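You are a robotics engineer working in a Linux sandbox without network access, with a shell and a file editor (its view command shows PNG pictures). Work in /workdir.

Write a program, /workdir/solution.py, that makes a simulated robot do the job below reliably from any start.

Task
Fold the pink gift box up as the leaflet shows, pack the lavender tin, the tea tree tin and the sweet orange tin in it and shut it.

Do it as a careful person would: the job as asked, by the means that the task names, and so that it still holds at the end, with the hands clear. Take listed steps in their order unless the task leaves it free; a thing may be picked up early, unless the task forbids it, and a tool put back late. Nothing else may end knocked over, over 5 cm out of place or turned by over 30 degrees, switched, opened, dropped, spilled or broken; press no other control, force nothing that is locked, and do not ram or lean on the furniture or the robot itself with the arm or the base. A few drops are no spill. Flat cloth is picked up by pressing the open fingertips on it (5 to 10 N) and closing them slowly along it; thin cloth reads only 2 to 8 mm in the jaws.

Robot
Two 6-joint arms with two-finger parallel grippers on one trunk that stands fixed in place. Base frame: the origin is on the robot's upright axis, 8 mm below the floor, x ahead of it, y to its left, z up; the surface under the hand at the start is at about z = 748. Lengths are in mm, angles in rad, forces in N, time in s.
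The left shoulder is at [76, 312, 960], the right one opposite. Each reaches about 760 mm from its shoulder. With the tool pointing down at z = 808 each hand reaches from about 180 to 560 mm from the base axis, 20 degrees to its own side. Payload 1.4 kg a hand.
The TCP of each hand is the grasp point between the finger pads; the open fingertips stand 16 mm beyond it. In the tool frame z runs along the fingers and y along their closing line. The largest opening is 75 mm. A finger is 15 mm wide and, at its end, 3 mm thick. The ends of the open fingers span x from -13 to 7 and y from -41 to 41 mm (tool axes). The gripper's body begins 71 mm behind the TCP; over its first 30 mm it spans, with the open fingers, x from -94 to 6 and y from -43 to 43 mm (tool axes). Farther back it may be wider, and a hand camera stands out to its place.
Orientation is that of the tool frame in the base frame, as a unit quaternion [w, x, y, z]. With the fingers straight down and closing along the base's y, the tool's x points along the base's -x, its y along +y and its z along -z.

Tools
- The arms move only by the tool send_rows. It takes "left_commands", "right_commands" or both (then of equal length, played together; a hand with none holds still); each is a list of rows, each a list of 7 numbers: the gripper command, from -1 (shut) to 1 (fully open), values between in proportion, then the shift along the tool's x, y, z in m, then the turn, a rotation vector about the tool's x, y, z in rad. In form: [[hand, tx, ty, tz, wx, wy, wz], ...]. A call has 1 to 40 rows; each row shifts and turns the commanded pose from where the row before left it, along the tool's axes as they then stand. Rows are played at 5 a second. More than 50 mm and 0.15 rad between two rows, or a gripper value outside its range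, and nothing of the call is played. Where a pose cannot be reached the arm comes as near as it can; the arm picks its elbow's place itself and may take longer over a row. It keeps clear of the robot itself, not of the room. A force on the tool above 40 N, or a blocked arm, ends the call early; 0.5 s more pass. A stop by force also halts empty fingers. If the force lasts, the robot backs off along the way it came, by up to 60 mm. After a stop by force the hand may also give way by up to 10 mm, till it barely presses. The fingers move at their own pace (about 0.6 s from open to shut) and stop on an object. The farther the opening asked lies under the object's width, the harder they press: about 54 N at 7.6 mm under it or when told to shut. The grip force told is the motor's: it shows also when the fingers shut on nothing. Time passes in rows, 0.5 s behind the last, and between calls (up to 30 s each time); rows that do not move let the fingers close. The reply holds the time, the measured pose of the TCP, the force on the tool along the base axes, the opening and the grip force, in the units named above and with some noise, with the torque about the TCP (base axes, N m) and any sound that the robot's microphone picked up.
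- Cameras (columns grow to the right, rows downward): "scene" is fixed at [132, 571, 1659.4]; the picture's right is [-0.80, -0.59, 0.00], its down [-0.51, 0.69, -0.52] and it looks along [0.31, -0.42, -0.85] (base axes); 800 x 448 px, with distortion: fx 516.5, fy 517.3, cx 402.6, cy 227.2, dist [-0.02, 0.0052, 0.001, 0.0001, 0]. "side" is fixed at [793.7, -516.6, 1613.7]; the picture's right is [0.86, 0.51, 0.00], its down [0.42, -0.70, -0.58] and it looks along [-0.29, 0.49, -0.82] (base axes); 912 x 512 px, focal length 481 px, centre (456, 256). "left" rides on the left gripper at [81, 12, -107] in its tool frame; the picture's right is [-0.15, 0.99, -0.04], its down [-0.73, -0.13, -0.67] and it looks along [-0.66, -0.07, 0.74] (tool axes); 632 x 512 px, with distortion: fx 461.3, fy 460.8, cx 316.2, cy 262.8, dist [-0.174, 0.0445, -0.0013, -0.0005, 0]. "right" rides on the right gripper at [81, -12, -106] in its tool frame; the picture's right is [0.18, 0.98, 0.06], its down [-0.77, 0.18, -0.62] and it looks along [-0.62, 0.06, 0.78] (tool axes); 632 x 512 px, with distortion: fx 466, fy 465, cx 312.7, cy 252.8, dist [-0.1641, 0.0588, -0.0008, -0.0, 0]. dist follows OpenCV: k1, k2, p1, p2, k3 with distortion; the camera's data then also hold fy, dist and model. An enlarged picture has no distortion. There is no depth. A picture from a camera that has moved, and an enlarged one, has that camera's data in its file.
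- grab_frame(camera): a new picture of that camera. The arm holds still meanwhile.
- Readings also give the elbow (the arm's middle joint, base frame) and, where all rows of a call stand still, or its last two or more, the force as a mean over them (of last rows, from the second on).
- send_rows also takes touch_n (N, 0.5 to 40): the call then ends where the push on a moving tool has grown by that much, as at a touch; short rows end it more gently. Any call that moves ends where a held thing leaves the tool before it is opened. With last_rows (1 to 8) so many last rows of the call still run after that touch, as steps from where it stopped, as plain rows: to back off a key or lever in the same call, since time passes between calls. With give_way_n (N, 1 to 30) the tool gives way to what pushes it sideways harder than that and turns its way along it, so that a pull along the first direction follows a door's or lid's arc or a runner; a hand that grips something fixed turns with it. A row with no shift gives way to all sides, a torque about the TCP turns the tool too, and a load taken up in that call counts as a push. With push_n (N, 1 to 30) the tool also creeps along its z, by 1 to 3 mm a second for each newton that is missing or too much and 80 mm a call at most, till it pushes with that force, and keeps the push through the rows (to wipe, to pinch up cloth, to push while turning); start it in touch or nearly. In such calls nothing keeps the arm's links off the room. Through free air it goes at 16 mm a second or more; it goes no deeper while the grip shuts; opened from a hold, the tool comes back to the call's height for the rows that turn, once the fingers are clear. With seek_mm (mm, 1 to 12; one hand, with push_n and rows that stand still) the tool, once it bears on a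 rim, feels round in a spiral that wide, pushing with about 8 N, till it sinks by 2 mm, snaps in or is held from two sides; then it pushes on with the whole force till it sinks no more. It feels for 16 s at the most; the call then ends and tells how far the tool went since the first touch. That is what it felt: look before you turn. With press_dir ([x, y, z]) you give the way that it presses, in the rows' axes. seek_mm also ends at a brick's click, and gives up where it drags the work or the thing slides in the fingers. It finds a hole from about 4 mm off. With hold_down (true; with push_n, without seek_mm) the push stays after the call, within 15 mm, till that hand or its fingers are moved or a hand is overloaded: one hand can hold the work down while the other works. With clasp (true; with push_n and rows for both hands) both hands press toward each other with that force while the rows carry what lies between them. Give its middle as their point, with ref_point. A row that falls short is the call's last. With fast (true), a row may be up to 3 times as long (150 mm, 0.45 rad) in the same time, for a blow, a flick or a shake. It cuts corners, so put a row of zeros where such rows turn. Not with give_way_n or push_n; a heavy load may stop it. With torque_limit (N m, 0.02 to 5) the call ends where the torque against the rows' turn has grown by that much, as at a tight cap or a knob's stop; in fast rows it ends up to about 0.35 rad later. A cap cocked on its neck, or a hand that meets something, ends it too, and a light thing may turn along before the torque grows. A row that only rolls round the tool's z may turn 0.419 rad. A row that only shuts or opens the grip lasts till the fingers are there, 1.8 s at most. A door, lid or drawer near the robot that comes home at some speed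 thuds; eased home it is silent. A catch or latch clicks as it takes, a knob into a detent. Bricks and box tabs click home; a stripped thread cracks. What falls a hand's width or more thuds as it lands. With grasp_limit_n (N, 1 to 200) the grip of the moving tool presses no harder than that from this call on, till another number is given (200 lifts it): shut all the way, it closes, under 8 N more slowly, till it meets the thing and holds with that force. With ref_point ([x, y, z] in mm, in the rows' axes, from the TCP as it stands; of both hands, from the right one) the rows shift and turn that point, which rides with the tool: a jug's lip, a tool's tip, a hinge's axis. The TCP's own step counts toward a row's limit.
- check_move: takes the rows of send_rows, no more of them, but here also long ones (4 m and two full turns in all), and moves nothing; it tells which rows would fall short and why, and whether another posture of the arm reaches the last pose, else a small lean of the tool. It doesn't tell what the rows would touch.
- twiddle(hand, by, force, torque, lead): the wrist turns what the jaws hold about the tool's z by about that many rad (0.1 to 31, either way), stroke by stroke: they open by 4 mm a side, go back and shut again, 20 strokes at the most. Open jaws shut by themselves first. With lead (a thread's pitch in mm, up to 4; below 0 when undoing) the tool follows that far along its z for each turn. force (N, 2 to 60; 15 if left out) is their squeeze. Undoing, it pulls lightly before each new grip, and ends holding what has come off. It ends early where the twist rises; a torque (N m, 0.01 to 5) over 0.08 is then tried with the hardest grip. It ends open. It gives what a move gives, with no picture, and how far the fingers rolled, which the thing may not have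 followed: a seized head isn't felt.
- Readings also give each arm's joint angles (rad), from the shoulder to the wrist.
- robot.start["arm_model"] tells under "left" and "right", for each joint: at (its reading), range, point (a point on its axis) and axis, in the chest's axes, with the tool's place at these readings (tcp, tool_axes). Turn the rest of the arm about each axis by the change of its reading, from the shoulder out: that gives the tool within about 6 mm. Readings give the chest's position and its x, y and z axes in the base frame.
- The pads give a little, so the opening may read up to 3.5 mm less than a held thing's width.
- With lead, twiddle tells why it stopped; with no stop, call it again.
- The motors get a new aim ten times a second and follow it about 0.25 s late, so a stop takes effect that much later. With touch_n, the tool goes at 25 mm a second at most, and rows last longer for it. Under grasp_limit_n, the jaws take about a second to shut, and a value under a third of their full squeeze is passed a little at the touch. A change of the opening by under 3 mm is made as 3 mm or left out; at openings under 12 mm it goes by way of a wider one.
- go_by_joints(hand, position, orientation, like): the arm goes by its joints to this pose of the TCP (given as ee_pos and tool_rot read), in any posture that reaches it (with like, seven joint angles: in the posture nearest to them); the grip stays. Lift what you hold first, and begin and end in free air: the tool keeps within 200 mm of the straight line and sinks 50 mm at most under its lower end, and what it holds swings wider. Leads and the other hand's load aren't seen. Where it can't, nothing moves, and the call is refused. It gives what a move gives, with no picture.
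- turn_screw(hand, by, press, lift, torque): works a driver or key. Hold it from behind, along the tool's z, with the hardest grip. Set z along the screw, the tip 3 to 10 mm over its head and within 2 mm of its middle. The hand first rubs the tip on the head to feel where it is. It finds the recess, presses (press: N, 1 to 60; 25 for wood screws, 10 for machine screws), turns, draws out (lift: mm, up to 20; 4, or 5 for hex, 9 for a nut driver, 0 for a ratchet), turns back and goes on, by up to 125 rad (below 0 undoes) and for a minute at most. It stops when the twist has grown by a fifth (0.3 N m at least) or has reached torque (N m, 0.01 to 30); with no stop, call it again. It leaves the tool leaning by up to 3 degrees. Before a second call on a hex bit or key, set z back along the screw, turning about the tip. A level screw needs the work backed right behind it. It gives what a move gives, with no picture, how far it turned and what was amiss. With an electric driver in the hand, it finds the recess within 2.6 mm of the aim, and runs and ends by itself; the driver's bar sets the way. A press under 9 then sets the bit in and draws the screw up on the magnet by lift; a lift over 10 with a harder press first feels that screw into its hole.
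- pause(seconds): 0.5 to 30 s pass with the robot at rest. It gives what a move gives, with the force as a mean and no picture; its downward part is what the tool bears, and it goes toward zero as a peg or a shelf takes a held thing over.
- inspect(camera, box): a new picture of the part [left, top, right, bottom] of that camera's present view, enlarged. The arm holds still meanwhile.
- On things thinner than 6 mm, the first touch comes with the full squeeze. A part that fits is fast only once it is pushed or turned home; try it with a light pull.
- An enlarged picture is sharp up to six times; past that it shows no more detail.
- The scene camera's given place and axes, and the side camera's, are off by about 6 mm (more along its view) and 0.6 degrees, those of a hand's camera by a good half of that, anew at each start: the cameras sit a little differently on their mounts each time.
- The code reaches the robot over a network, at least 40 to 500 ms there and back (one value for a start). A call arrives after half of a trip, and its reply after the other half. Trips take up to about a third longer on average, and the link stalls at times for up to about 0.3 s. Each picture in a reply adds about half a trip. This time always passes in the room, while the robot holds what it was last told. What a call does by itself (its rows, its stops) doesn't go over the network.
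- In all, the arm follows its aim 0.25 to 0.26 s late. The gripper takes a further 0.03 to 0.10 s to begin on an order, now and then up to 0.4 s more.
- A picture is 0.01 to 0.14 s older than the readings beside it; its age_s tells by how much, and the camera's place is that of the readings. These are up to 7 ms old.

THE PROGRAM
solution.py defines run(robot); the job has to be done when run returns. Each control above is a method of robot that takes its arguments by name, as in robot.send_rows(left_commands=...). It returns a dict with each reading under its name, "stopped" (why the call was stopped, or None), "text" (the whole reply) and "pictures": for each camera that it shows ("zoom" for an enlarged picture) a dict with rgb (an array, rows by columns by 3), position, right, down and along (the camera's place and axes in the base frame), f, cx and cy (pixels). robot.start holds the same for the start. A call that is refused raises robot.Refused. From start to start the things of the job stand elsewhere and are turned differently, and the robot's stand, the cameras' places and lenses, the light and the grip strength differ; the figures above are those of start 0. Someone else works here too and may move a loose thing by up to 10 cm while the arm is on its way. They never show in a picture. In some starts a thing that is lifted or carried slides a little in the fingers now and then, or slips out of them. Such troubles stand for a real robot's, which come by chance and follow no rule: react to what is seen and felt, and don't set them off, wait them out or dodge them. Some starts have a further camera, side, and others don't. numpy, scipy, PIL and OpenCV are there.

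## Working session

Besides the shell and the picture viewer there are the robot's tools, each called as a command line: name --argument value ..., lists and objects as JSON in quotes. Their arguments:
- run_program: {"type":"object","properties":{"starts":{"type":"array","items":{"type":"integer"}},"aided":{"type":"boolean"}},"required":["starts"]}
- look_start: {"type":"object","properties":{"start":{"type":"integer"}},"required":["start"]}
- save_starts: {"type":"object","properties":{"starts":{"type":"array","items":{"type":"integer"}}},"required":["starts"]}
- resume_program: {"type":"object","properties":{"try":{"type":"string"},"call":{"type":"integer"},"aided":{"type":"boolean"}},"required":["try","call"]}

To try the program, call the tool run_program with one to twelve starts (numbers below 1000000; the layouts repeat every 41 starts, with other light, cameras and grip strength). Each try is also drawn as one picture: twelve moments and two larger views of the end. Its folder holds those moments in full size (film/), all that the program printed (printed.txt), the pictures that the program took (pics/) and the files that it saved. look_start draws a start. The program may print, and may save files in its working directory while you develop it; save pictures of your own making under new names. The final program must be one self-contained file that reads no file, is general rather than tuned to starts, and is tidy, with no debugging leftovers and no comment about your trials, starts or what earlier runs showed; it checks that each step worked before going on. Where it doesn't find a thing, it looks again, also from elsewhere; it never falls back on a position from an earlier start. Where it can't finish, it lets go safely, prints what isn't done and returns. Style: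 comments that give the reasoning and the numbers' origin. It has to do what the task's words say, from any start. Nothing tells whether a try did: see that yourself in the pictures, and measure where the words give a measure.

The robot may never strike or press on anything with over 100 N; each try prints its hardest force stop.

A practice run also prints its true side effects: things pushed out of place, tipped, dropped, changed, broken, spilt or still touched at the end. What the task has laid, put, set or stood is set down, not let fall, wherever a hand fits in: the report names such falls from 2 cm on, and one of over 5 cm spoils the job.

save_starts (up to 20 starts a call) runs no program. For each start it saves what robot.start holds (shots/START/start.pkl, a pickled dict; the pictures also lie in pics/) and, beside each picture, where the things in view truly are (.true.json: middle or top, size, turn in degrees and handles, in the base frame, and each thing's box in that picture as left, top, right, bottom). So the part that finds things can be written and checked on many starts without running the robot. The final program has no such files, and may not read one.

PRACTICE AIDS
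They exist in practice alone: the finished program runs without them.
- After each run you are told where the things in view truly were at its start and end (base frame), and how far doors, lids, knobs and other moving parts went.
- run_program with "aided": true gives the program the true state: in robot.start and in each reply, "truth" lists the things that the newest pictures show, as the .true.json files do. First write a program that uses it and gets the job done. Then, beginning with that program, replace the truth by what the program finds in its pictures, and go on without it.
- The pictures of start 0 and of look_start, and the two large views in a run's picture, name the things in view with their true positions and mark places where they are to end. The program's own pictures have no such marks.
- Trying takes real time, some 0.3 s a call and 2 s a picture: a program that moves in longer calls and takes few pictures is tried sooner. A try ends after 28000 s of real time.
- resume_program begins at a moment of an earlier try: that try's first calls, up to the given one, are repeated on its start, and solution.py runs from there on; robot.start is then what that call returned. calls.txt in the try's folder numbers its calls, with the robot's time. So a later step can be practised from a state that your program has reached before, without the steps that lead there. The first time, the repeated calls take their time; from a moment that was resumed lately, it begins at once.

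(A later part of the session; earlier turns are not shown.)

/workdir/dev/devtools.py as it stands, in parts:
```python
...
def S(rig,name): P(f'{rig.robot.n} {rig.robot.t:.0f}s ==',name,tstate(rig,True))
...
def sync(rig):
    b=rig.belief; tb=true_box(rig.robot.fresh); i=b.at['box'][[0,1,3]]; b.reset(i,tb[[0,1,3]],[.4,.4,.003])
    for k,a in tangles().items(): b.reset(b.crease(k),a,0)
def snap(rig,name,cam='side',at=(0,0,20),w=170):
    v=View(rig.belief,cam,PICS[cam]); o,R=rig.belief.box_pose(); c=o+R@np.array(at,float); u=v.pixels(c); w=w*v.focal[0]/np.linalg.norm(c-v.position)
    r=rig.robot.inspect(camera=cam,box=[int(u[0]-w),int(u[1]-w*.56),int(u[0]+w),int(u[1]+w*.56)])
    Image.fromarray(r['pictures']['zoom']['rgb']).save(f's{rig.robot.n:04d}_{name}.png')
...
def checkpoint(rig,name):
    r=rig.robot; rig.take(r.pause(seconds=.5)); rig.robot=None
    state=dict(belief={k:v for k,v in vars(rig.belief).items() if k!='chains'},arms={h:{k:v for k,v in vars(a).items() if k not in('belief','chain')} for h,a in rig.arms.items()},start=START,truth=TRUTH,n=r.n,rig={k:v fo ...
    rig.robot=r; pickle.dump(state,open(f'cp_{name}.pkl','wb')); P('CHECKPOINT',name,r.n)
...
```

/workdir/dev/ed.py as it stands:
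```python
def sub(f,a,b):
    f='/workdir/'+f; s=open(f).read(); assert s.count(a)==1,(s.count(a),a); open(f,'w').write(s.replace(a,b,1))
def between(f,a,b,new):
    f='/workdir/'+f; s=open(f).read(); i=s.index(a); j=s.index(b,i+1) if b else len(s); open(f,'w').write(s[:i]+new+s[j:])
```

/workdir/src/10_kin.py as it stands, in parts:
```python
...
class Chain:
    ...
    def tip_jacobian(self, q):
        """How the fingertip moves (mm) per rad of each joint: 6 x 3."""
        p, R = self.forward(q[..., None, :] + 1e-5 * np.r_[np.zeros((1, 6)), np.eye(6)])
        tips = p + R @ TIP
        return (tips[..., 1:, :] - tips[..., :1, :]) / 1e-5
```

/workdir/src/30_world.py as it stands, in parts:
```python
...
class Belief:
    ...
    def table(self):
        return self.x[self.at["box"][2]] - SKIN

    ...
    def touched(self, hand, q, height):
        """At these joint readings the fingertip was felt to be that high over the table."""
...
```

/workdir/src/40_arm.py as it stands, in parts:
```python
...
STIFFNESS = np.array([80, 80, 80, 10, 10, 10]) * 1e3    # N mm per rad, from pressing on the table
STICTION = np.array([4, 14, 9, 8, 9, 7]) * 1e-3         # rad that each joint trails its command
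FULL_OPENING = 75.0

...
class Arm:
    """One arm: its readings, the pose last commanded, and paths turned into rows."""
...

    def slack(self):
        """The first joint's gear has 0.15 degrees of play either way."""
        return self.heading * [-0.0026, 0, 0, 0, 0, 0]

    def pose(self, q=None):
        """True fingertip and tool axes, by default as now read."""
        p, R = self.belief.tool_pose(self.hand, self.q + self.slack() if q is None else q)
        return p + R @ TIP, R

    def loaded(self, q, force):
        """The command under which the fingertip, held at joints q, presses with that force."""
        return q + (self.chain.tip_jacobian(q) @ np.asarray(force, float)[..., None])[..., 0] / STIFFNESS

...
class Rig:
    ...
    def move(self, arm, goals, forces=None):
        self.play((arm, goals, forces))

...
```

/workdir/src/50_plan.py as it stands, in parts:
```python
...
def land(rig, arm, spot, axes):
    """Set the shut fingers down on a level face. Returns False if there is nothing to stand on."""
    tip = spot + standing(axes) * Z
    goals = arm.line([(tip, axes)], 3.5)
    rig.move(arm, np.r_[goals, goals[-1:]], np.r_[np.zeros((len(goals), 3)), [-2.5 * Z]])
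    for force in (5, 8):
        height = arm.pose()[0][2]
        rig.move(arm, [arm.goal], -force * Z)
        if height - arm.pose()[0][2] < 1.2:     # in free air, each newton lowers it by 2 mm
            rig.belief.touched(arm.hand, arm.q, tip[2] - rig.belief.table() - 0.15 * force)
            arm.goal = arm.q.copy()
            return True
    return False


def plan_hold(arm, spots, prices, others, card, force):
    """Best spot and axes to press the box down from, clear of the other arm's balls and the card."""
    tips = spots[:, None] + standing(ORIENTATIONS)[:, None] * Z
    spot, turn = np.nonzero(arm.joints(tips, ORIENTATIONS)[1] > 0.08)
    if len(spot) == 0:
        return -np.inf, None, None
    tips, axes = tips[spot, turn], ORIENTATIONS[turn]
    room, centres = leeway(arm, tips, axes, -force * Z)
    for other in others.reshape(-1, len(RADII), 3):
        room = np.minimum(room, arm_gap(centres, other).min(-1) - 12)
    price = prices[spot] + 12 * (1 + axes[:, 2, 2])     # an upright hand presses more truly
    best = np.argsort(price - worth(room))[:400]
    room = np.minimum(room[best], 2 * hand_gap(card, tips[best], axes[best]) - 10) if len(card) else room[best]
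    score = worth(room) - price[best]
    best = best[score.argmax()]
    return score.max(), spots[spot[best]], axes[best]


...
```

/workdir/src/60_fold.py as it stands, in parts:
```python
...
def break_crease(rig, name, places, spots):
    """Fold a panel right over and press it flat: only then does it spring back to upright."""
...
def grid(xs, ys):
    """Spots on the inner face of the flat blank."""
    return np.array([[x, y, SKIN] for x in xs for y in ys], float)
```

```bash
cd /workdir && cat src/60_fold.py dev/devtools.py dev/e10.py dev/mk.sh dev/log.sh
```

```text
# ---------------------------------------------------------------------------
# Folding a panel up from the table
#
# No finger fits under flat card. So the shut fingers stand on the table, push against the
# panel's cut edge and rock onto one corner: the other corner carries the edge up by 5 mm, and
# the fingertip then reaches below it. From there the finger follows the edge round its crease.
# ---------------------------------------------------------------------------

HOLD = 24.0             # N; the table's friction (0.45) then bears the folding pushes
ROCK = rad(25)
LEAN = rad(8)           # the fingers taper by 10 degrees, so this sets their flank nearly upright


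def carried(name):
    """The panel and all that hang on it."""
    return [name] + [child for other in CREASES if PANELS[other].parent == name
                     for child in carried(other)]


class Fold:
    """One way to pry up a panel's edge and push it through a series of crease angles.

    `along` is the place on the edge, `side` the way along it that the hand rocks, and `roll`
    says whether the camera faces that way too. `steps` holds (crease angles, the force that
    the panel resists with, how far in from its edge the fingertip aims, the hand's lean).
    """

    def __init__(self, belief, name, steps, along, side, roll):
        self.belief, self.name, self.steps = belief, name, steps
        panel = PANELS[name]
        self.out, self.axis, self.side = panel.outward, panel.axis, side * panel.axis
        outline = panel.outline
        edge = max(np.interp(along, *zip(*sorted([(a @ self.axis[:2], a @ self.out[:2]),
                                                  (b @ self.axis[:2], b @ self.out[:2])])), 0, 0)
                   for a, b in zip(outline, np.roll(outline, -1, axis=0)))
        self.edge = edge * self.out + along * self.axis - SKIN * Z
        self.upright = frame(-Z, roll * self.side)
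        self.corner = (7 * self.side - 3.1 * self.out) @ self.upright     # the one that stays down
        self.miss = np.zeros(3)         # where the edge was felt, less where it was expected

    def pose(self, corner, rock, twist=0.0, lean=LEAN):
        """Fingertip and tool axes that put the low corner at this place of the base frame."""
        axes = (self.belief.box_pose()[1] @ rot(np.cross(self.side, self.out) * twist)
                @ rot(np.cross(Z, self.side) * rock) @ rot(-self.axis * LEAN) @ self.upright)
        axes = rot(self.belief.box_pose()[1] @ self.axis * (LEAN - lean)) @ axes
        return corner + self.miss - axes @ self.corner, axes

    def foot(self, gap=0.0):
        return self.belief.on_panel("floor", self.edge + gap * self.out)

    def arc(self):
        """Fingertips, tool axes and forces, one for each step."""
        tips, axes, forces = [], [], []
        inward = -self.belief.box_pose()[1] @ self.out
        for angles, load, inset, lean in self.steps:
            R, t = self.belief.panel_pose(self.name, angles)
            slope = np.arctan2(R[:, 2] @ inward, R[2, 2]) % (2 * np.pi) if load else 0.0
            # While the panel is shallow, its edge hangs on the finger's flank by friction.
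            hanging = np.interp(slope, rad([0, 6, 60, 90]), [0, 1, 1, 0])
            inset *= np.interp(slope, rad([60, 90]), [0, 1])
            corner = R @ (self.edge - inset * self.out) + t - 5 * hanging * (
                np.cos(lean - LEAN) * Z - np.sin(lean - LEAN) * inward)
            tip, tool = self.pose(corner, ROCK, 0.0, lean)
            rising = min(rad(19) + lean - LEAN, np.pi / 2 - slope)
            push = load / np.sin(max(slope, rad(14)) + rising)
            tips.append(tip)
            axes.append(tool)
            forces.append(push * (np.cos(rising) * inward + np.sin(rising) * Z))
        return np.array(tips), np.array(axes), np.array(forces)


def plan_fold(rig, name, steps, places, spots):
    """Choose the folding hand, its way, and the other hand's hold."""
    belief = rig.belief
    moving = [panel for crease in steps[0][0] for panel in carried(crease)]
    still = belief.card([other for other in NAMES if other not in moving])
    still = still[still[:, 2] > belief.table() + 6]
    swept = np.concatenate([still] + [belief.card(moving, step[0])[::2] for step in steps[::-6]])
    ways = []
    for arm in rig.arms.values():
        for along in places:
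            for side in (1, -1):
                for roll in (1, -1):
                    fold = Fold(belief, name, steps, along, side, roll)
                    tips, axes, forces = (part[::-4] for part in fold.arc())
                    for gap, rock in ((10, 0.0), (0, ROCK)):
                        tip, tool = fold.pose(fold.foot(gap), rock)
                        tips, axes, forces = np.r_[tips, [tip]], np.r_[axes, [tool]], np.r_[forces, [-6 * Z]]
                    room, centres = leeway(arm, tips, axes, forces)
                    if len(still):
                        room = np.minimum(room, 2 * hand_gap(still, tips, axes) - 10)
                    ways.append((worth(room.min()), arm, fold, centres))
    ways.sort(key=lambda way: -way[0])
    best = -np.inf, None
    for score, arm, fold, centres in ways[:6]:
        if score > -30:
            # A hold beside the line of the push lets the box turn; one near the far end, tip up.
            prices = 0.1 * np.abs((spots - fold.edge) @ fold.axis)
            held, spot, axes = plan_hold(rig.other(arm), belief.on_panel("floor", spots), prices,
                                         centres[::2], swept, HOLD)
            if score + held > best[0]:
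                best = score + held, (arm, fold, spot, axes)
    return best


def pry(rig, arm, fold, push):
    """Get the fingertip below the panel's edge."""
    inward = -rig.belief.box_pose()[1] @ fold.out
    fold.miss = np.zeros(3)
    tip, axes = fold.pose(fold.foot(9), rad(-3), rad(5))
    sink(rig, arm, tip + 12 * Z, axes)
    if not land(rig, arm, np.r_[tip[:2], rig.belief.table()], axes):
        raise Failed("no table")
    fold.miss = (arm.pose()[0] - fold.pose(fold.foot(9), rad(-3), rad(5))[0]) * Z
    tip, axes = fold.pose(fold.foot(), rad(-3), rad(5))
    goals = arm.line([(tip, axes)], 2.5)
    shove(rig, arm, goals, -1.5 * Z + 2 * inward)
    shove(rig, arm, [arm.goal] * 3, -2 * Z + np.outer([0.6, 0.8, 1], push * inward))
    fold.miss += arm.pose()[0] - tip
    goals = arm.line([fold.pose(fold.foot() + 0.9 * Z, rock, twist) for rock, twist in
                      ((0.0, rad(5)), (ROCK / 2, rad(6)), (ROCK, rad(7)), (ROCK, 0.0))], 9)
    shove(rig, arm, goals, -1.5 * Z + push * inward)


def shove(rig, arm, goals, forces):
    """Move a pushing hand, while the holding one pushes back with half its level force."""
    holder = rig.other(arm)
    forces = np.broadcast_to(forces, (len(goals), 3))
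    if holder.force[2] < 0:
        back = holder.force * Z - forces * [0.5, 0.5, 0]
        rig.play((arm, goals, forces), (holder, [holder.goal] * len(goals), back))
    else:
        rig.move(arm, goals, forces)


def lift_edge(rig, arm, fold, count):
    """Pry the edge up and follow it through the first steps, trying harder if it slips off."""
    inward = -rig.belief.box_pose()[1] @ fold.out
    for push in (7, 8, 9, 7, 10):
        come_over(rig, arm, *fold.pose(fold.foot(9), rad(-3), rad(5)))
        glance(rig, arm)
        pry(rig, arm, fold, push)
        tips, axes, forces = (part[:count] for part in fold.arc())
        level = np.maximum(push * np.linspace(1, 0.4, count) - forces @ inward, 0)
        shove(rig, arm, arm.joints(tips, axes)[0], forces + np.outer(level, inward))
        if (arm.pose()[0] - tips[-1]) @ inward < 14:      # with nothing to push on, it runs ahead
            return
        let_go(rig, arm)
        rig.belief.nudged(3.0)
    raise Failed(f"the edge of the {fold.name} keeps slipping off the finger")


def flat_steps(name):
    panel = PANELS[name]
    depth = np.ptp(panel.outline @ panel.outward[:2])
    steps = []
    for angle in np.r_[9:30:3, 30:177:6]:
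        inset = np.interp(angle, [90, 130], [6, 12])
        load = panel.moment / (depth - inset * (angle > 75)) * np.interp(angle, [155, 174], [1, 1.7])
        steps.append(({name: rad(angle)}, load, inset, LEAN))
    return steps


def break_crease(rig, name, places, spots):
    """Fold a panel right over and press it flat: only then does it spring back to upright."""
    score, plan = plan_fold(rig, name, flat_steps(name), places, spots)
    if plan is None:
        raise Failed(f"no hand reaches the {name}")
    arm, fold, spot, axes = plan
    holder = rig.other(arm)
    park(rig, arm)
    hold(rig, holder, spot, axes, HOLD)
    lift_edge(rig, arm, fold, 9)
    tips, axes, forces = (part[9:] for part in fold.arc())
    goals = arm.joints(tips, axes)[0]
    shove(rig, arm, goals, forces)
    # Let it rise slowly: a panel that snaps back overshoots and loses part of its fold.
    back = slice(-2, -18, -1)
    shove(rig, arm, goals[back], forces[back] * np.clip(np.linspace(0.6, -0.25, 16), 0, 1)[:, None])
    rig.belief.reset(rig.belief.crease(name), rad(97), rad(8))
    rise(rig, arm)
    let_go(rig, holder)
    rig.belief.nudged(3.0)


def grid(xs, ys):
    """Spots on the inner face of the flat blank."""
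    return np.array([[x, y, SKIN] for x in xs for y in ys], float)


# ---- dev only ----
import pickle, time, traceback, sys
from PIL import Image
np.set_printoptions(precision=1,suppress=True,linewidth=220)
_out=open('log.txt','w')
def P(*a): print(*a,file=_out,flush=True)
TRUTH={}; VIEWS=[]; USE_TRUTH=True; QUIET={'swing_to','rise','sink','park'}
SHORT={'right side':'side+','left side':'side-','right front ear':'front ear+','left front ear':'front ear-','right back ear':'back ear+','left back ear':'back ear-','front wall':'front','wall top':'top','inner wall':'inner','back wall':'back','lid':'lid','lid flap':'flap','right lid wing':'wing+','left lid wing':'wing-'}
class Spy:
    def __init__(s,robot):
        s._r=robot; s.start=robot.start; s.Refused=robot.Refused; s.n=0; s.t=0; s.fresh=set(); s.note(robot.start)
    def note(s,r):
        if 'truth' in r: s.fresh=set()
        for t in r.get('truth',[]):
            k=SHORT.get(t['name'][14:],t['name']); TRUTH[k]=t; s.fresh.add(k)
        s.t=r.get('time_s',s.t)
    def __getattr__(s,k):
        def f(**kw):
            s.n+=1; r=getattr(s._r,k)(**kw); s.note(r)
            if k in('send_rows','go_by_joints','pause'):
                ex=[l for l in r['text'].split('\n') if not l.startswith(('left_','right_','chest','time','right joints','left joints','stops so far'))]
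                if ex: P('   !!',s.n,ex)
            return r
        return f
def true_box(fresh=None):
    b=TRUTH['pink gift box']; c=np.array(b['centre'],float); yaw=rad(b['yaw'])
    ks=[k for k in CREASES if k in TRUTH and (fresh is None or k in fresh) and k in('side+','side-','front','back','lid','flap','inner','top')]
    if len(ks)>2 and not b.get('tilt'):
        ps=panel_poses(tangles()); A=np.array([np.zeros(3)]+[ps[k][0]@PANELS[k].pivot+ps[k][1] for k in ks])@[1,1j,0]; B=np.array([c]+[TRUTH[k]['pivot'] for k in ks])@[1,1j,0]
        y=np.angle(np.sum((B-B.mean())*np.conj(A-A.mean()))); yaw+=np.clip(wrap(y-yaw),-.009,.009); m=B.mean()-A.mean()*np.exp(1j*yaw); c[:2]+=np.clip([m.real-c[0],m.imag-c[1]],-.5,.5)
    return np.r_[c,yaw]
def tangles(): return {k:rad(TRUTH[k]['now']) for k in CREASES if k in TRUTH}
def short(k): return k.replace('front ear','fe').replace('back ear','be').replace('side','s').replace('wing','w')
_last={}
def tstate(rig,full=False):
    if 'pink gift box' not in TRUTH: return ''
    b=TRUTH['pink gift box']; fr=rig.robot.fresh
    now={'box':f"{[int(v) for v in b['centre']]},{b['yaw']%360:.0f},t{b.get('tilt')}",**{short(k):f"{TRUTH[k]['now']+0:.0f}".replace('-0','0') for k in CREASES if k in TRUTH}}
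    out=' '.join(f'{k}={v}' for k,v in now.items() if (v!='0' if full else _last.get(k,'0')!=v)); _last.update(now); return out
def inbox(rig,p):
    o,R=rig.belief.box_pose(); return (p-o)@R
def S(rig,name): P(f'{rig.robot.n} {rig.robot.t:.0f}s ==',name,tstate(rig,True))
def fmt(v): return ','.join(f'{a:.0f}' if abs(a)>9.9 else f'{a:.1f}' for a in v)
_play=Rig.play
def play(rig,*moves):
    f=sys._getframe(1)
    while f.f_code.co_name in('move','shove'): f=f.f_back
    try: _play(rig,*moves)
    finally:
        a=moves[0][0]; ts=tstate(rig); B=rig.belief.box_pose()[1]
        if ts or f.f_code.co_name not in QUIET: P(rig.robot.n,f.f_code.co_name,a.hand[0],fmt(inbox(rig,a.pose()[0])),'err',fmt((a.pose()[0]-a.pose(a.goal)[0])@B),'F',fmt(a.force@B),*(['open',a.opening] if a.opening>1 else []),ts)
Rig.play=play
_view=Rig.view
def view(rig,camera):
    v=_view(rig,camera); d=dict(vars(v)); d.pop('belief'); d.pop('smooth')
    VIEWS.append(dict(view=d,n=rig.robot.n,x=rig.belief.x.copy(),P=rig.belief.P.copy(),truth=dict(TRUTH),fresh=set(rig.robot.fresh),q={h:a.q for h,a in rig.arms.items()},opening={h:a.opening for h,a in rig.arms.items()},tbox=true_box(rig.robot.fresh) if 'pink gift box' in TRUTH else None))
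    return v
Rig.view=view
def sync(rig):
    b=rig.belief; tb=true_box(rig.robot.fresh); i=b.at['box'][[0,1,3]]; b.reset(i,tb[[0,1,3]],[.4,.4,.003])
    for k,a in tangles().items(): b.reset(b.crease(k),a,0)
def snap(rig,name,cam='side',at=(0,0,20),w=170):
    v=View(rig.belief,cam,PICS[cam]); o,R=rig.belief.box_pose(); c=o+R@np.array(at,float); u=v.pixels(c); w=w*v.focal[0]/np.linalg.norm(c-v.position)
    r=rig.robot.inspect(camera=cam,box=[int(u[0]-w),int(u[1]-w*.56),int(u[0]+w),int(u[1]+w*.56)])
    Image.fromarray(r['pictures']['zoom']['rgb']).save(f's{rig.robot.n:04d}_{name}.png')
def draw(view,name):
    I=view.rgb.copy()
    for u,w in zip(*getattr(view,'matched',([],[]))): cv2.circle(I,(int(u[0]),int(u[1])),1,(0,255,0) if w>.4 else (0,0,255),-1)
    Image.fromarray(I).save(name+'.png')
def tipsnap(rig,arm,name,w=60):
    pos,ax=arm.mount; pic=PICS[arm.hand]; c=(TIP-pos)@ax; u=c[:2]/c[2]*pic['f']+[pic['cx'],pic['cy']]
    r=rig.robot.inspect(camera=arm.hand,box=[int(u[0]-w),int(u[1]-w*.8),int(u[0]+w),int(u[1]+w*.8)])
    Image.fromarray(r['pictures']['zoom']['rgb']).save(f't{rig.robot.n:04d}_{name}.png')
def checkpoint(rig,name):
    r=rig.robot; rig.take(r.pause(seconds=.5)); rig.robot=None
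    state=dict(belief={k:v for k,v in vars(rig.belief).items() if k!='chains'},arms={h:{k:v for k,v in vars(a).items() if k not in('belief','chain')} for h,a in rig.arms.items()},start=START,truth=TRUTH,n=r.n,rig={k:v for k,v in vars(rig).items() if k not in('robot','belief','arms','left','right')})
    rig.robot=r; pickle.dump(state,open(f'cp_{name}.pkl','wb')); P('CHECKPOINT',name,r.n)
RESUME=None
def run(robot):
    global PICS,START
    spy=Spy(robot)
    if RESUME:
        st=pickle.load(open(RESUME,'rb')); spy.start=st['start']; TRUTH.update({**st['truth'],**TRUTH}); spy.n=st['n']
    START=spy.start; PICS=START['pictures']; rig=Rig(spy)
    if RESUME:
        vars(rig.belief).update(st['belief']); vars(rig).update(st['rig'])
        for h,a in rig.arms.items(): vars(a).update(st['arms'][h])
    try: experiment(rig)
    except Exception: P(traceback.format_exc()[-900:])
    S(rig,'end'); pickle.dump((START,VIEWS),open('views.pkl','wb'))
def calibrate(rig):
    b=rig.belief; b.reset(b.at['box'],true_box(),[.4,.4,.4,.003])
    for arm in(rig.left,rig.right):
        rig.anchor(arm); fit_fingers(View(b,arm.hand,PICS[arm.hand],arm),arm.opening)
    park(rig,rig.left)
    for arm in(rig.right,rig.left):
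        o,R=b.box_pose()
        for at,tilt,aside,roll,h in(((0,60),.2,0,0,170),((0,0),.4,.4,1.3,120),((0,0),.9,0,0,130),((0,0),.4,-.4,-1.3,120)):
            c=o+R@np.r_[at,0]; u=unit((c-arm.chain.base)*[1,1,0])
            for extra in np.arange(0,.8,.1):
                Rm=rot(u*aside)@frame(-Z*np.cos(tilt+extra)+u*np.sin(tilt+extra),-u)@about(2,roll); d=Rm@[-.3,0,.95]
                d[2]=min(d[2],-.6); tip=c+d*h/d[2]
                if leeway(arm,tip,Rm)[0]>10: break
            else: P('skip'); continue
            try: swing_to(rig,arm,arm.joints(tip,Rm)[0])
            except Failed as e: P(e); continue
            v=rig.view(arm.hand); P(arm.hand,int(fit_box(v)),len(v.matched[1]))
        P(np.degrees(b.x[b.at[arm.hand,'joints']]),b.x[b.at[arm.hand,'stand']]*[1,1,1,57,57,57],b.x[b.at[arm.hand,'camera']][:3])
        arm.grip=0; park(rig,arm)
_glance=glance
def glance(rig,arm):
    if not USE_TRUTH: return _glance(rig,arm)
    v=rig.view(arm.hand); sync(rig); p=arm.pose()[0]; n=fit_box(v); P('  glance',arm.hand,int(n),fmt(arm.pose()[0]-p)); return n
_plan_fold=plan_fold
def plan_fold(rig,name,*a):
    t=time.time(); r=_plan_fold(rig,name,*a)
    if r[1]: arm,f,spot,ax=r[1]; B=rig.belief.box_pose()[1]; P(f'PLAN {name} {r[0]:.0f} {arm.hand} edge',fmt(f.edge),'side',f.side,'cam',f.upright[:,0],'hold',fmt(inbox(rig,spot)),ax[:,2]@B,ax[:,0]@B,f'{time.time()-t:.1f}s')
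    return r
def experiment(rig):
    calibrate(rig); checkpoint(rig,'cal')
    for name in('side-','side+'):
        break_crease(rig,name,(-35,0,35),grid((-70,-45,-20,0,20,45,70),(-50,-20,10,40))); S(rig,name); sync(rig); snap(rig,name)
    checkpoint(rig,'sides')
#!/bin/bash
# dev/mk.sh EXPERIMENT : builds solution.py = src + devtools + experiment
cd /workdir; cat src/*.py dev/devtools.py dev/$1.py > solution.py; python3 -m py_compile solution.py
#!/bin/bash
cut -c1-${1:-230} $(ls -d /workdir/runs/* | tail -1)/log.txt
```

```bash
cd /workdir && cat src/35_edges.py dev/ed.py dev/show.py dev/off.py; dev/log.sh; ls runs/033_start3 runs/033_start3/pics; cat runs/033_start3/printed.txt | head -30
```

```text
def edge_geometry(belief, x):
    """Cut-edge points in the base frame, with their outward normals and their panels' normals."""
    origin, turn = belief.box_pose(x)
    poses = panel_poses(belief.angles(x))
    R = (turn @ np.array([poses[name][0] for name in NAMES]))[EDGE_OWNERS]
    t = (np.array([poses[name][1] for name in NAMES]) @ turn.T + origin)[EDGE_OWNERS]
    return (np.einsum("nij,nj->ni", R, EDGE_POINTS) + t,
            np.einsum("nij,nj->ni", R, EDGE_NORMALS), R[:, :, 2])


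def best_match(A, offsets, tries, rng):
    """Pick for each edge point one of its candidate offsets so that all agree with A @ z.

    z has a unit normal prior. The search anneals from several draws of that prior and returns
    the chosen offsets with their weights (near 1: agrees, near 0: hidden or mismatched).
    """
    U, S, _ = np.linalg.svd(A, full_matrices=False)
    A = (U * S)[:, S > 0.3]
    rows, best = np.arange(len(A)), None
    reach = np.linalg.norm(A, axis=1)
    for attempt in range(tries):
        z = rng.normal(size=A.shape[1]) * (attempt > 0)
        for share in np.r_[np.geomspace(0.8, 0.02, 11), 0, 0]:
            scale = 0.7 + share * reach
            chosen = offsets[rows, np.abs(offsets - (A @ z)[:, None]).argmin(1)]
            weight = 1 / (1 + ((chosen - A @ z) / (2 * scale)) ** 2) ** 2
            weighted = A * (weight / scale ** 2)[:, None]
            z = np.linalg.solve(weighted.T @ A + np.eye(len(z)), weighted.T @ chosen)
        score = weight.sum() - z @ z / 2
        if best is None or score > best[0]:
            best = score, chosen, weight
    return best[1:]


def align(view, index, outline, contrast, noise, least):
    """Update the belief so that a model's edges lie on the picture's.

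    outline(x) gives the edges' pixels at the state x, the pixels of points a little outside
    them, of points a little along them, and which of them can be seen. contrast(grid, seen)
    scores the places on a line across each edge. Returns each edge point's agreement; with
    less than `least` of it in all, the belief stays as it was.
    """
    belief = view.belief
    index = index[np.diag(belief.P)[index] > 1e-12]
    values, vectors = np.linalg.eigh(belief.P[np.ix_(index, index)])
    root = vectors * np.sqrt(np.maximum(values, 0))
    rng = np.random.default_rng(0)
    before, x = (belief.x, belief.P), belief.x
    for stage in range(3):
        pixels, outside, along, seen = outline(x)
        across = unit(along - pixels) @ [[0, 1], [-1, 0]]
        across *= np.where(np.sum(across * (outside - pixels), 1) < 0, -1, 1)[:, None]
        seen = seen() & view.inside(pixels, -30 if stage == 0 else 3)
        agreement = np.zeros(len(pixels))
        if seen.sum() < least:
            break
        J = belief.jacobian(lambda x: np.sum(outline(x)[0] * across, 1)[seen], x, index)
        reach = int(min(70, 5 + 3 * np.linalg.norm(J @ root, axis=1).max()) if stage == 0 else 12 / stage)
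        steps = np.arange(-reach - 4, reach + 4.1, 0.5)
        grid = pixels[seen, None] + across[seen, None] * steps[:, None]
        score = contrast(grid, seen) * view.inside(grid)
        left, middle, right = score[:, :-2], score[:, 1:-1], score[:, 2:]
        peak = (middle > left) & (middle >= right) & (middle > 1)
        place = steps[1:-1] + 0.25 * (right - left) / np.maximum(2 * middle - left - right, 1e-6)
        strongest = np.argsort(-middle * peak, axis=1)[:, :4]
        offsets = np.take_along_axis(np.where(peak, place, 1e3), strongest, 1)
        belief.x, belief.P = before
        chosen, agreement[seen] = best_match(J @ root, offsets + (J @ (x - belief.x)[index])[:, None],
                                             12 if stage == 0 else 1, rng)
        belief.update(index, J, chosen, noise / np.sqrt(agreement[seen] + 1e-12))
        x = belief.x
    view.matched = pixels[seen], agreement[seen]  # DEV
    if agreement.sum() < least:
        belief.x, belief.P = before
        agreement[:] = 0
    return agreement


def fall(image, grid):
    """How much the image drops from inside to outside at each place of the grid's rows."""
    profile = cv2.GaussianBlur(sample(image, grid), (13, 1), 2.2)
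    drop = np.zeros_like(profile)
    drop[:, 3:-3] = profile[:, :-6] - profile[:, 6:]
    return drop


# One finger's outline as its camera sees it (tool frame, y from the pad outward).
FINGER_OUTLINE = np.array([[7, 23.9, -50], [7, 7.9, -11.5], [7, 3.15, 16], [7, 0.4, 16],
                           [-6.8, 0.4, 16], [-39, 0.4, -31]])


def fit_fingers(view, opening):
    """Correct a hand camera's place by where the black fingers show in its picture."""
    points, along = [], []
    for a, b, count in zip(FINGER_OUTLINE, FINGER_OUTLINE[1:], (6, 8, 3, 5, 8)):
        points += list(a + np.linspace(0, 1, count + 4)[2:-2, None] * (b - a))
        along += [unit(b - a)] * count
    points = np.array(points) + [0, opening / 2, 0]
    points, along = np.r_[points, points * [1, -1, 1]], np.r_[along, np.multiply(along, [-1, 1, -1])]

    def outline(x):
        pixels, ahead = view.pixels(np.array([points, points + along]), view.mount(x))
        return pixels, pixels + (ahead - pixels) @ [[0, 1], [-1, 0]], ahead, lambda: True

    dark = -view.smooth.max(2)
    return align(view, view.belief.at[view.camera, "camera"], outline,
                 lambda grid, _: fall(dark, grid) / 25, 1.2, 0.6 * len(points)).any()


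def fit_box(view):
    """Correct the belief by the box's cut edges; returns how many edge points agree."""
    belief = view.belief
    belief.reset(belief.at["shake"], 0, [0.4] * 3 + [0.0012] * 3)
    pink = pinkness(view.smooth)
    dark = cv2.dilate(cv2.erode((view.smooth.mean(2) < 55).astype(np.uint8), np.ones((11, 11))),
                      np.ones((19, 19))).astype(np.float32)

    def outline(x):
        points, normals, faces = edge_geometry(belief, x)
        points = points + SKIN * faces
        return (*view.pixels(points + [0 * normals, normals, np.cross(normals, faces)], view.pose(x)),
                lambda: True)

    return align(view, np.r_[view.index, belief.at["box"], belief.at["creases"]], outline,
                 lambda grid, _: fall(pink, grid) / 0.06 * (sample(dark, grid) < 0.5), 1.0, 25).sum()
def sub(f,a,b):
    f='/workdir/'+f; s=open(f).read(); assert s.count(a)==1,(s.count(a),a); open(f,'w').write(s.replace(a,b,1))
def between(f,a,b,new):
    f='/workdir/'+f; s=open(f).read(); i=s.index(a); j=s.index(b,i+1) if b else len(s); open(f,'w').write(s[:i]+new+s[j:])
import sys,glob
from PIL import Image,ImageDraw
# show.py PATTERN [cols] [width] [rundir] : contact sheet -> pics/w.png
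d=sys.argv[4] if len(sys.argv)>4 else sorted(glob.glob('/workdir/runs/*'))[-1]
fs=[f for p in sys.argv[1].split(',') for f in sorted(glob.glob(d+'/'+p))];c=int(sys.argv[2]) if len(sys.argv)>2 else 3;w=int(sys.argv[3]) if len(sys.argv)>3 else 500
ims=[Image.open(f).convert('RGB') for f in fs];ims=[i.resize((w,int(w*i.height/i.width)),Image.LANCZOS) for i in ims];h=max(i.height for i in ims)
W=Image.new('RGB',(c*w,h*((len(ims)+c-1)//c)))
for k,(f,i) in enumerate(zip(fs,ims)):
    ImageDraw.Draw(i).text((4,2),f.split('/')[-1],fill=(255,255,0));W.paste(i,(k%c*w,k//c*h))
W.save('/workdir/pics/w.png')
import sys,glob; sys.path.insert(0,'/workdir/dev')
import util,pickle,time
from PIL import Image
exec(''.join(open(f).read() for f in sorted(glob.glob('/workdir/src/*.py'))))
np.set_printoptions(precision=2,suppress=True,linewidth=200)
class Fake:
    Refused=Exception
    def __init__(s,n): s.start=util.start(n)
def offrig(n,box=True):
    rig=Rig(Fake(n))
    if box:
        t=util.truth(n)['pink gift box']; rig.belief.reset(rig.belief.at['box'],np.r_[t['centre'],rad(t['yaw'])],[.4,.4,.4,.006])
    return rig
4 swing_to l 155,-538,228 err -2.3,0.8,-0.1 F 0.0,0.0,0.0 open 74.9 box=[377, -166, 751],171,t0
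right 204 320
right 147 283
skip
right 172 260
[ 0.3  0.3  0.2 -0.8  0.4  1.7] [-1.3 -2.   2.2 -0.3 -0.4  0.1] [2.5 1.4 0.1]
left 220 307
left 214 315
skip
left 165 257
[-0.5  0.4 -0.1  1.  -3.6 -0.6] [ 3.4 -3.3  1.1  0.6 -0.5  0. ] [-0.4 -1.7  1.6]
CHECKPOINT cal 31
PLAN side- 38 right edge -145,-35,-1.4 side [ 0.  1. -0.] cam [ 0. -1.  0.] hold 70,-50,1.4 [-0.2  0.3 -0.9] [ 0.1 -0.9 -0.4] 2.2s
  glance left 195 -0.1,-0.1,0.2
38 land l 71,-51,3.2 err 0.7,-0.5,-1.2 F 0.0,0.0,-2.5 
40 land l 71,-51,1.5 err 1.4,-0.9,-2.9 F 0.0,0.0,-5.0 box=[376, -166, 751],171,t0
42 land l 71,-52,0.0 err 1.5,-1.5,-4.4 F 0.0,0.0,-8.0 box=[376, -165, 751],171,t0
Traceback (most recent call last):
  File "solution.py", line 1188, in run
    try: experiment(rig)
         ~~~~~~~~~~^^^^^
  File "solution.py", line 1222, in experiment
    break_crease(rig,name,(-35,0,35),grid((-70,-45,-20,0,20,45,70),(-50,-20,10,40))); S(rig,name); sync(rig); snap(rig,name)
    ~~~~~~~~~~~~^^^^^^^^^^^^^^^^^^^^^^^^^^^^^^^^^^^^^^^^^^^^^^^^^^^^^^^^^^^^^^^^^^^^
  File "solution.py", line 1082, in break_crease
    hold(rig, holder, spot, axes, HOLD)
    ~~~~^^^^^^^^^^^^^^^^^^^^^^^^^^^^^^^
  File "solution.py", line 900, in hold
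    raise Failed("the box was not under the holding hand")
<run_path>.Failed: the box was not under the holding hand

42 64s == end box=[376, -165, 751],171,t0
runs/033_start3:
calls.txt
cp_cal.pkl
film
film.png
log.txt
pics
printed.txt
solution.py
views.pkl

runs/033_start3/pics:
000_left.json
000_left.png
000_right.json
000_right.png
000_scene.json
000_scene.png
000_side.json
000_side.png
008_right.json
008_right.png
011_right.json
011_right.png
017_right.json
017_right.png
024_left.json
024_left.png
027_left.json
027_left.png
033_left.json
033_left.png
041_left.json
041_left.png
```

```bash
cd /workdir
python3 - <<'E'
import sys; sys.path.insert(0,'dev')
from ed import *
sub('src/40_arm.py',"FULL_OPENING = 75.0","FLEX = 0.085            # the gears give by this share of what the motors do, unseen by the readings\nFULL_OPENING = 75.0")
between('src/40_arm.py',"    def slack(self):","    def pose(",'''    def give(self, q, force):
        """How far the motors lag their command while the fingertip presses with that force."""
        return (self.chain.tip_jacobian(q) @ np.asarray(force, float)[..., None])[..., 0] / STIFFNESS

    def slack(self):
        """True less read angles from the load, and from 0.15 degrees of play in the first gear."""
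        return self.heading * [-0.0026, 0, 0, 0, 0, 0] - FLEX * self.give(self.q, self.force)

''')
sub('src/40_arm.py',"        return q + (self.chain.tip_jacobian(q) @ np.asarray(force, float)[..., None])[..., 0] / STIFFNESS","        return q + (1 + FLEX) * self.give(q, force)")
between('src/50_plan.py',"    for force in (5, 8):","def plan_hold",'''    softness = arm.chain.tip_jacobian(arm.goal)[:, 2] @ arm.give(arm.goal, Z)    # mm per N in free air
    for force in (5, 7.5):
        height = arm.pose()[0][2]
        rig.move(arm, [arm.goal], -force * Z)
        if height - arm.pose()[0][2] < 0.25 * 2.5 * softness:
            arm.goal = arm.q + arm.slack()
            rig.belief.touched(arm.hand, arm.goal, tip[2] - rig.belief.table())
            return True
    return False


''')
E
cat > dev/e10.py <<'E'
RESUME='/workdir/runs/033_start3/cp_cal.pkl'
def experiment(rig):
    for name in('side-','side+'):
        break_crease(rig,name,(-35,0,35),grid((-70,-45,-20,0,20,45,70),(-50,-20,10,40))); S(rig,name); sync(rig); snap(rig,name)
    checkpoint(rig,'sides')
E
dev/mk.sh e10; sed -n 25,36p runs/033_start3/calls.txt | cut -c1-150
```

```text
25 39.8 s send_rows
26 39.8 s check_move
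27 44.4 s send_rows
28 44.4 s grab_frame
29 44.6 s check_move
30 49.8 s send_rows
31 50.8 s pause
32 53.1 s check_move
33 58.5 s send_rows
34 58.5 s grab_frame
35 58.7 s check_move
36 60.8 s send_rows
```

resume_program --try "033_start3" --call 31 --aided true

```text
start 3: the program ran to its end; ended at 167 s after 122 calls; force stops 0; side effects: gift box is still touched; picture: runs/034_start3/film.png
truly, at the start (base frame, mm): pink gift box middle [377.0, -166.0, 751.0], turned 171.0 degrees; lavender tin middle [368.0, 188.0, 763.0], turned 4.0 degrees; pink gift box inside top [376.0, -168.0, 752.0], turned 171.0 degrees; tea tree tin middle [371.0, 263.0, 763.0], turned -170.0 degrees; sweet orange tin middle [359.0, 119.0, 763.0], turned 153.0 degrees; tin tray middle [370.0, 193.0, 755.0], turned -16.0 degrees; pink gift box right side middle [258.0, -147.0, 751.0], turned to 0.0 degrees (shut 90.0, open 0.0); pink gift box right front ear middle [272.0, -61.0, 751.0], turned to -0.0 degrees (shut 90.0, open 0.0); pink gift box front wall middle [390.0, -81.0, 751.0], turned to -0.0 degrees (shut 90.0, open 0.0); pink gift box wall top middle [395.0, -54.0, 751.0], turned to -0.0 degrees (shut 90.0, open 0.0); pink gift box inner wall middle [399.0, -28.0, 751.0], turned to -0.0 degrees (shut 90.0, open 0.0); pink gift box right back ear middle [244.0, -231.0, 751.0], turned to 0.0 degrees (shut 90.0, open 0.0); pink gift box back wall middle [363.0, -251.0, 751.0], turned to -0.0 degrees (shut 90.0, open 0.0); pink gift box left side middle [496.0, -185.0, 751.0], turned to 0.0 degrees (shut 90.0, open 0.0); pink gift box left front ear middle [510.0, -99.0, 751.0], turned to -0.0 degrees (shut 90.0, open 0.0); pink gift box right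 lid wing middle [241.0, -315.0, 751.0], turned to 0.0 degrees (shut 90.0, open 0.0)
truly, at the end (base frame, mm): pink gift box middle [378.0, -165.0, 751.0], turned 171.0 degrees; lavender tin middle [368.0, 188.0, 763.0], turned 4.0 degrees; pink gift box inside top [378.0, -167.0, 752.0], turned 171.0 degrees; tea tree tin middle [371.0, 263.0, 763.0], turned -170.0 degrees; sweet orange tin middle [359.0, 119.0, 763.0], turned 153.0 degrees; pink gift box back wall middle [365.0, -250.0, 751.0], turned to 0.0 degrees (shut 90.0, open 0.0); pink gift box right side middle [259.0, -147.0, 751.0], turned to 0.0 degrees (shut 90.0, open 0.0); pink gift box right back ear middle [246.0, -231.0, 751.0], turned to 0.0 degrees (shut 90.0, open 0.0); pink gift box front wall middle [391.0, -81.0, 751.0], turned to -0.0 degrees (shut 90.0, open 0.0); pink gift box right front ear middle [272.0, -61.0, 751.0], turned to -0.0 degrees (shut 90.0, open 0.0); pink gift box lid middle [353.0, -330.0, 751.0], turned to -0.0 degrees (shut 90.0, open 0.0); pink gift box left side middle [498.0, -184.0, 751.0], turned to 0.4 degrees (shut 90.0, open 0.0); pink gift box left back ear middle [484.0, -268.0, 751.0], turned to 0.1 degrees (shut 90.0, open 0.0); pink gift box wall top middle [395.0, -54.0, 751.0], turned to -0.0 degrees (shut 90.0, open 0.0); pink gift box right lid wing middle [244.0, -316.0, 751.0], turned to 0.0 degrees (shut 90.0, open 0.0); pink gift box inner wall middle [399.0, -27.0, 751.0], turned to -0.0 degrees (shut 90.0, open 0.0)
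truly, parts that move: pink gift box right side turns from 90 (shut) to 0 (open) degrees: 0 at the start, 0 to 0 on the way, 0 at the end; pink gift box right front ear turns from 90 (shut) to 0 (open) degrees: -0 at the start, -0 to -0 on the way, -0 at the end; pink gift box front wall turns from 90 (shut) to 0 (open) degrees: -0 at the start, -0 to -0 on the way, -0 at the end; pink gift box wall top turns from 90 (shut) to 0 (open) degrees: -0 at the start, -0 to -0 on the way, -0 at the end; pink gift box inner wall turns from 90 (shut) to 0 (open) degrees: -0 at the start, -0 to -0 on the way, -0 at the end; pink gift box right back ear turns from 90 (shut) to 0 (open) degrees: 0 at the start, 0 to 0 on the way, 0 at the end; pink gift box back wall turns from 90 (shut) to 0 (open) degrees: -0 at the start, -0 to -0 on the way, 0 at the end; pink gift box left side turns from 90 (shut) to 0 (open) degrees: 0 at the start, 0 to 0.4 on the way, 0.4 at the end
```

```bash
cd /workdir && dev/log.sh
```

```text
PLAN side- 37 right edge -145,35,-1.4 side [ 0.  1. -0.] cam [ 0. -1.  0.] hold 45,40,1.4 [-0.   0.5 -0.9] [-0.4 -0.8 -0.4] 2.0s
33 swing_to l 42,40,113 err -3.1,-0.1,-0.2 F 0.0,0.0,0.0 box=[377, -166, 751],171,t0
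  glance left 163 -0.9,0.3,0.0
38 land l 46,40,4.7 err 0.6,-0.1,-0.4 F 0.0,0.0,-2.5 
40 land l 44,40,5.0 err -0.7,-0.1,-0.0 F 0.0,0.0,-5.0 
42 hold l 45,41,4.6 err 0.5,1.1,-0.4 F 0.0,0.0,-24 
  glance right 144 -0.4,-0.8,0.5
49 land r -152,32,8.5 err 4.4,3.7,9.1 F 0.0,0.0,-2.5 
51 land r -149,33,-0.5 err 7.9,5.5,0.1 F 0.0,0.0,-5.0 
53 land r -149,34,-0.2 err 7.6,5.9,0.5 F 0.0,0.0,-7.5 
55 pry r -148,32,0.4 err -0.0,4.6,0.7 F 2.0,-0.0,-1.5 
57 pry r -149,32,0.5 err -1.3,4.3,0.7 F 7.0,-0.0,-2.0 
59 pry r -100,26,12 err 49,-6.5,7.6 F 7.0,-0.0,-1.5 
61 lift_edge r -121,25,38 err 20,-7.4,10 F 4.2,0.0,1.4 
63 let_go r -132,29,35 err 9.2,-3.8,7.7 F 0.0,0.0,0.0 
  glance right 143 0.1,-0.3,-0.1
72 land r -144,31,13 err 12,3.3,13 F 0.0,0.0,-2.5 
74 land r -145,32,2.0 err 11,4.7,2.6 F 0.0,0.0,-5.0 
76 land r -146,33,2.1 err 11,5.7,2.7 F 0.0,0.0,-7.5 
78 pry r -142,31,2.7 err 5.3,3.4,1.1 F 2.0,-0.0,-1.5 
80 pry r -87,32,3.7 err 61,4.6,2.0 F 8.0,-0.0,-2.0 
82 pry r -25,35,4.8 err 62,2.0,-3.2 F 8.0,-0.0,-1.5 
84 lift_edge r -46,29,33 err 33,-4.5,1.9 F 4.2,-0.0,1.4 
86 let_go r -68,29,29 err 11,-3.7,-1.7 F 0.0,0.0,0.0 
  glance right 133 0.2,-0.0,0.2
95 land r -148,30,1.4 err 8.3,2.3,2.0 F 0.0,0.0,-2.5 
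97 land r -148,31,1.3 err 8.5,2.7,1.9 F 0.0,0.0,-5.0 
99 pry r -145,28,1.9 err 2.3,0.4,0.8 F 2.0,-0.0,-1.5 
101 pry r -79,35,2.9 err 69,7.6,1.9 F 9.0,-0.0,-2.0 
103 pry r -10,38,4.5 err 69,2.3,-2.7 F 9.0,-0.0,-1.5 
105 lift_edge r -39,32,31 err 32,-4.5,1.1 F 4.2,-0.0,1.4 box=[378, -166, 751],171,t0
107 let_go r -59,33,27 err 11,-2.9,-3.5 F 0.0,0.0,0.0 
  glance right 146 0.1,-0.2,0.2
116 land r -150,29,1.4 err 6.8,1.6,2.0 F 0.0,0.0,-2.5 
118 land r -150,30,0.6 err 6.8,2.2,1.2 F 0.0,0.0,-5.0 
120 pry r -147,28,-0.4 err 0.5,0.2,-0.9 F 2.0,-0.0,-1.5 
122 pry r -148,27,-0.1 err -0.8,-0.8,-0.6 F 7.0,-0.0,-2.0 
124 pry r -100,22,4.9 err 49,-5.9,0.8 F 7.0,-0.0,-1.5 
126 lift_edge r -121,19,38 err 19,-8.5,11 F 4.2,-0.0,1.4 
128 let_go r -131,22,35 err 9.3,-5.3,7.7 F 0.0,0.0,0.0 
  glance right 151 -0.0,0.0,0.0
137 land r -148,26,25 err 8.4,-1.9,26 F 0.0,0.0,-2.5 
139 land r -146,24,22 err 11,-3.7,23 F 0.0,0.0,-5.0 
141 land r -145,24,22 err 11,-3.4,22 F 0.0,0.0,-7.5 box=[378, -165, 751],171,t0
143 pry r -126,31,6.7 err 21,3.5,-13 F 2.0,-0.0,-1.5 
145 pry r -69,37,19 err 78,9.2,-0.9 F 10,-0.0,-2.0 
147 pry r 6.3,39,17 err 76,1.1,-6.1 F 10,-0.0,-1.5 
149 lift_edge r -28,32,47 err 34,-5.4,1.2 F 4.2,0.0,1.4 
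151 let_go r -51,33,44 err 10,-4.2,-1.7 F 0.0,0.0,0.0 
Traceback (most recent call last):
  File "solution.py", line 1194, in run
    try: experiment(rig)
         ~~~~~~~~~~^^^^^
  File "solution.py", line 1228, in experiment
    break_crease(rig,name,(-35,0,35),grid((-70,-45,-20,0,20,45,70),(-50,-20,10,40))); S(rig,name); sync(rig); snap(rig,name)
    ~~~~~~~~~~~~^^^^^^^^^^^^^^^^^^^^^^^^^^^^^^^^^^^^^^^^^^^^^^^^^^^^^^^^^^^^^^^^^^^^
  File "solution.py", line 1089, in break_crease
    lift_edge(rig, arm, fold, 9)
    ~~~~~~~~~^^^^^^^^^^^^^^^^^^^
  File "solution.py", line 1066, in lift_edge
    raise Failed(f"the edge of the {fold.name} keeps slipping off the finger")
<run_path>.Failed: the edge of the side- keeps slipping off the finger

153 167s == end box=[378, -165, 751],171,t0
```

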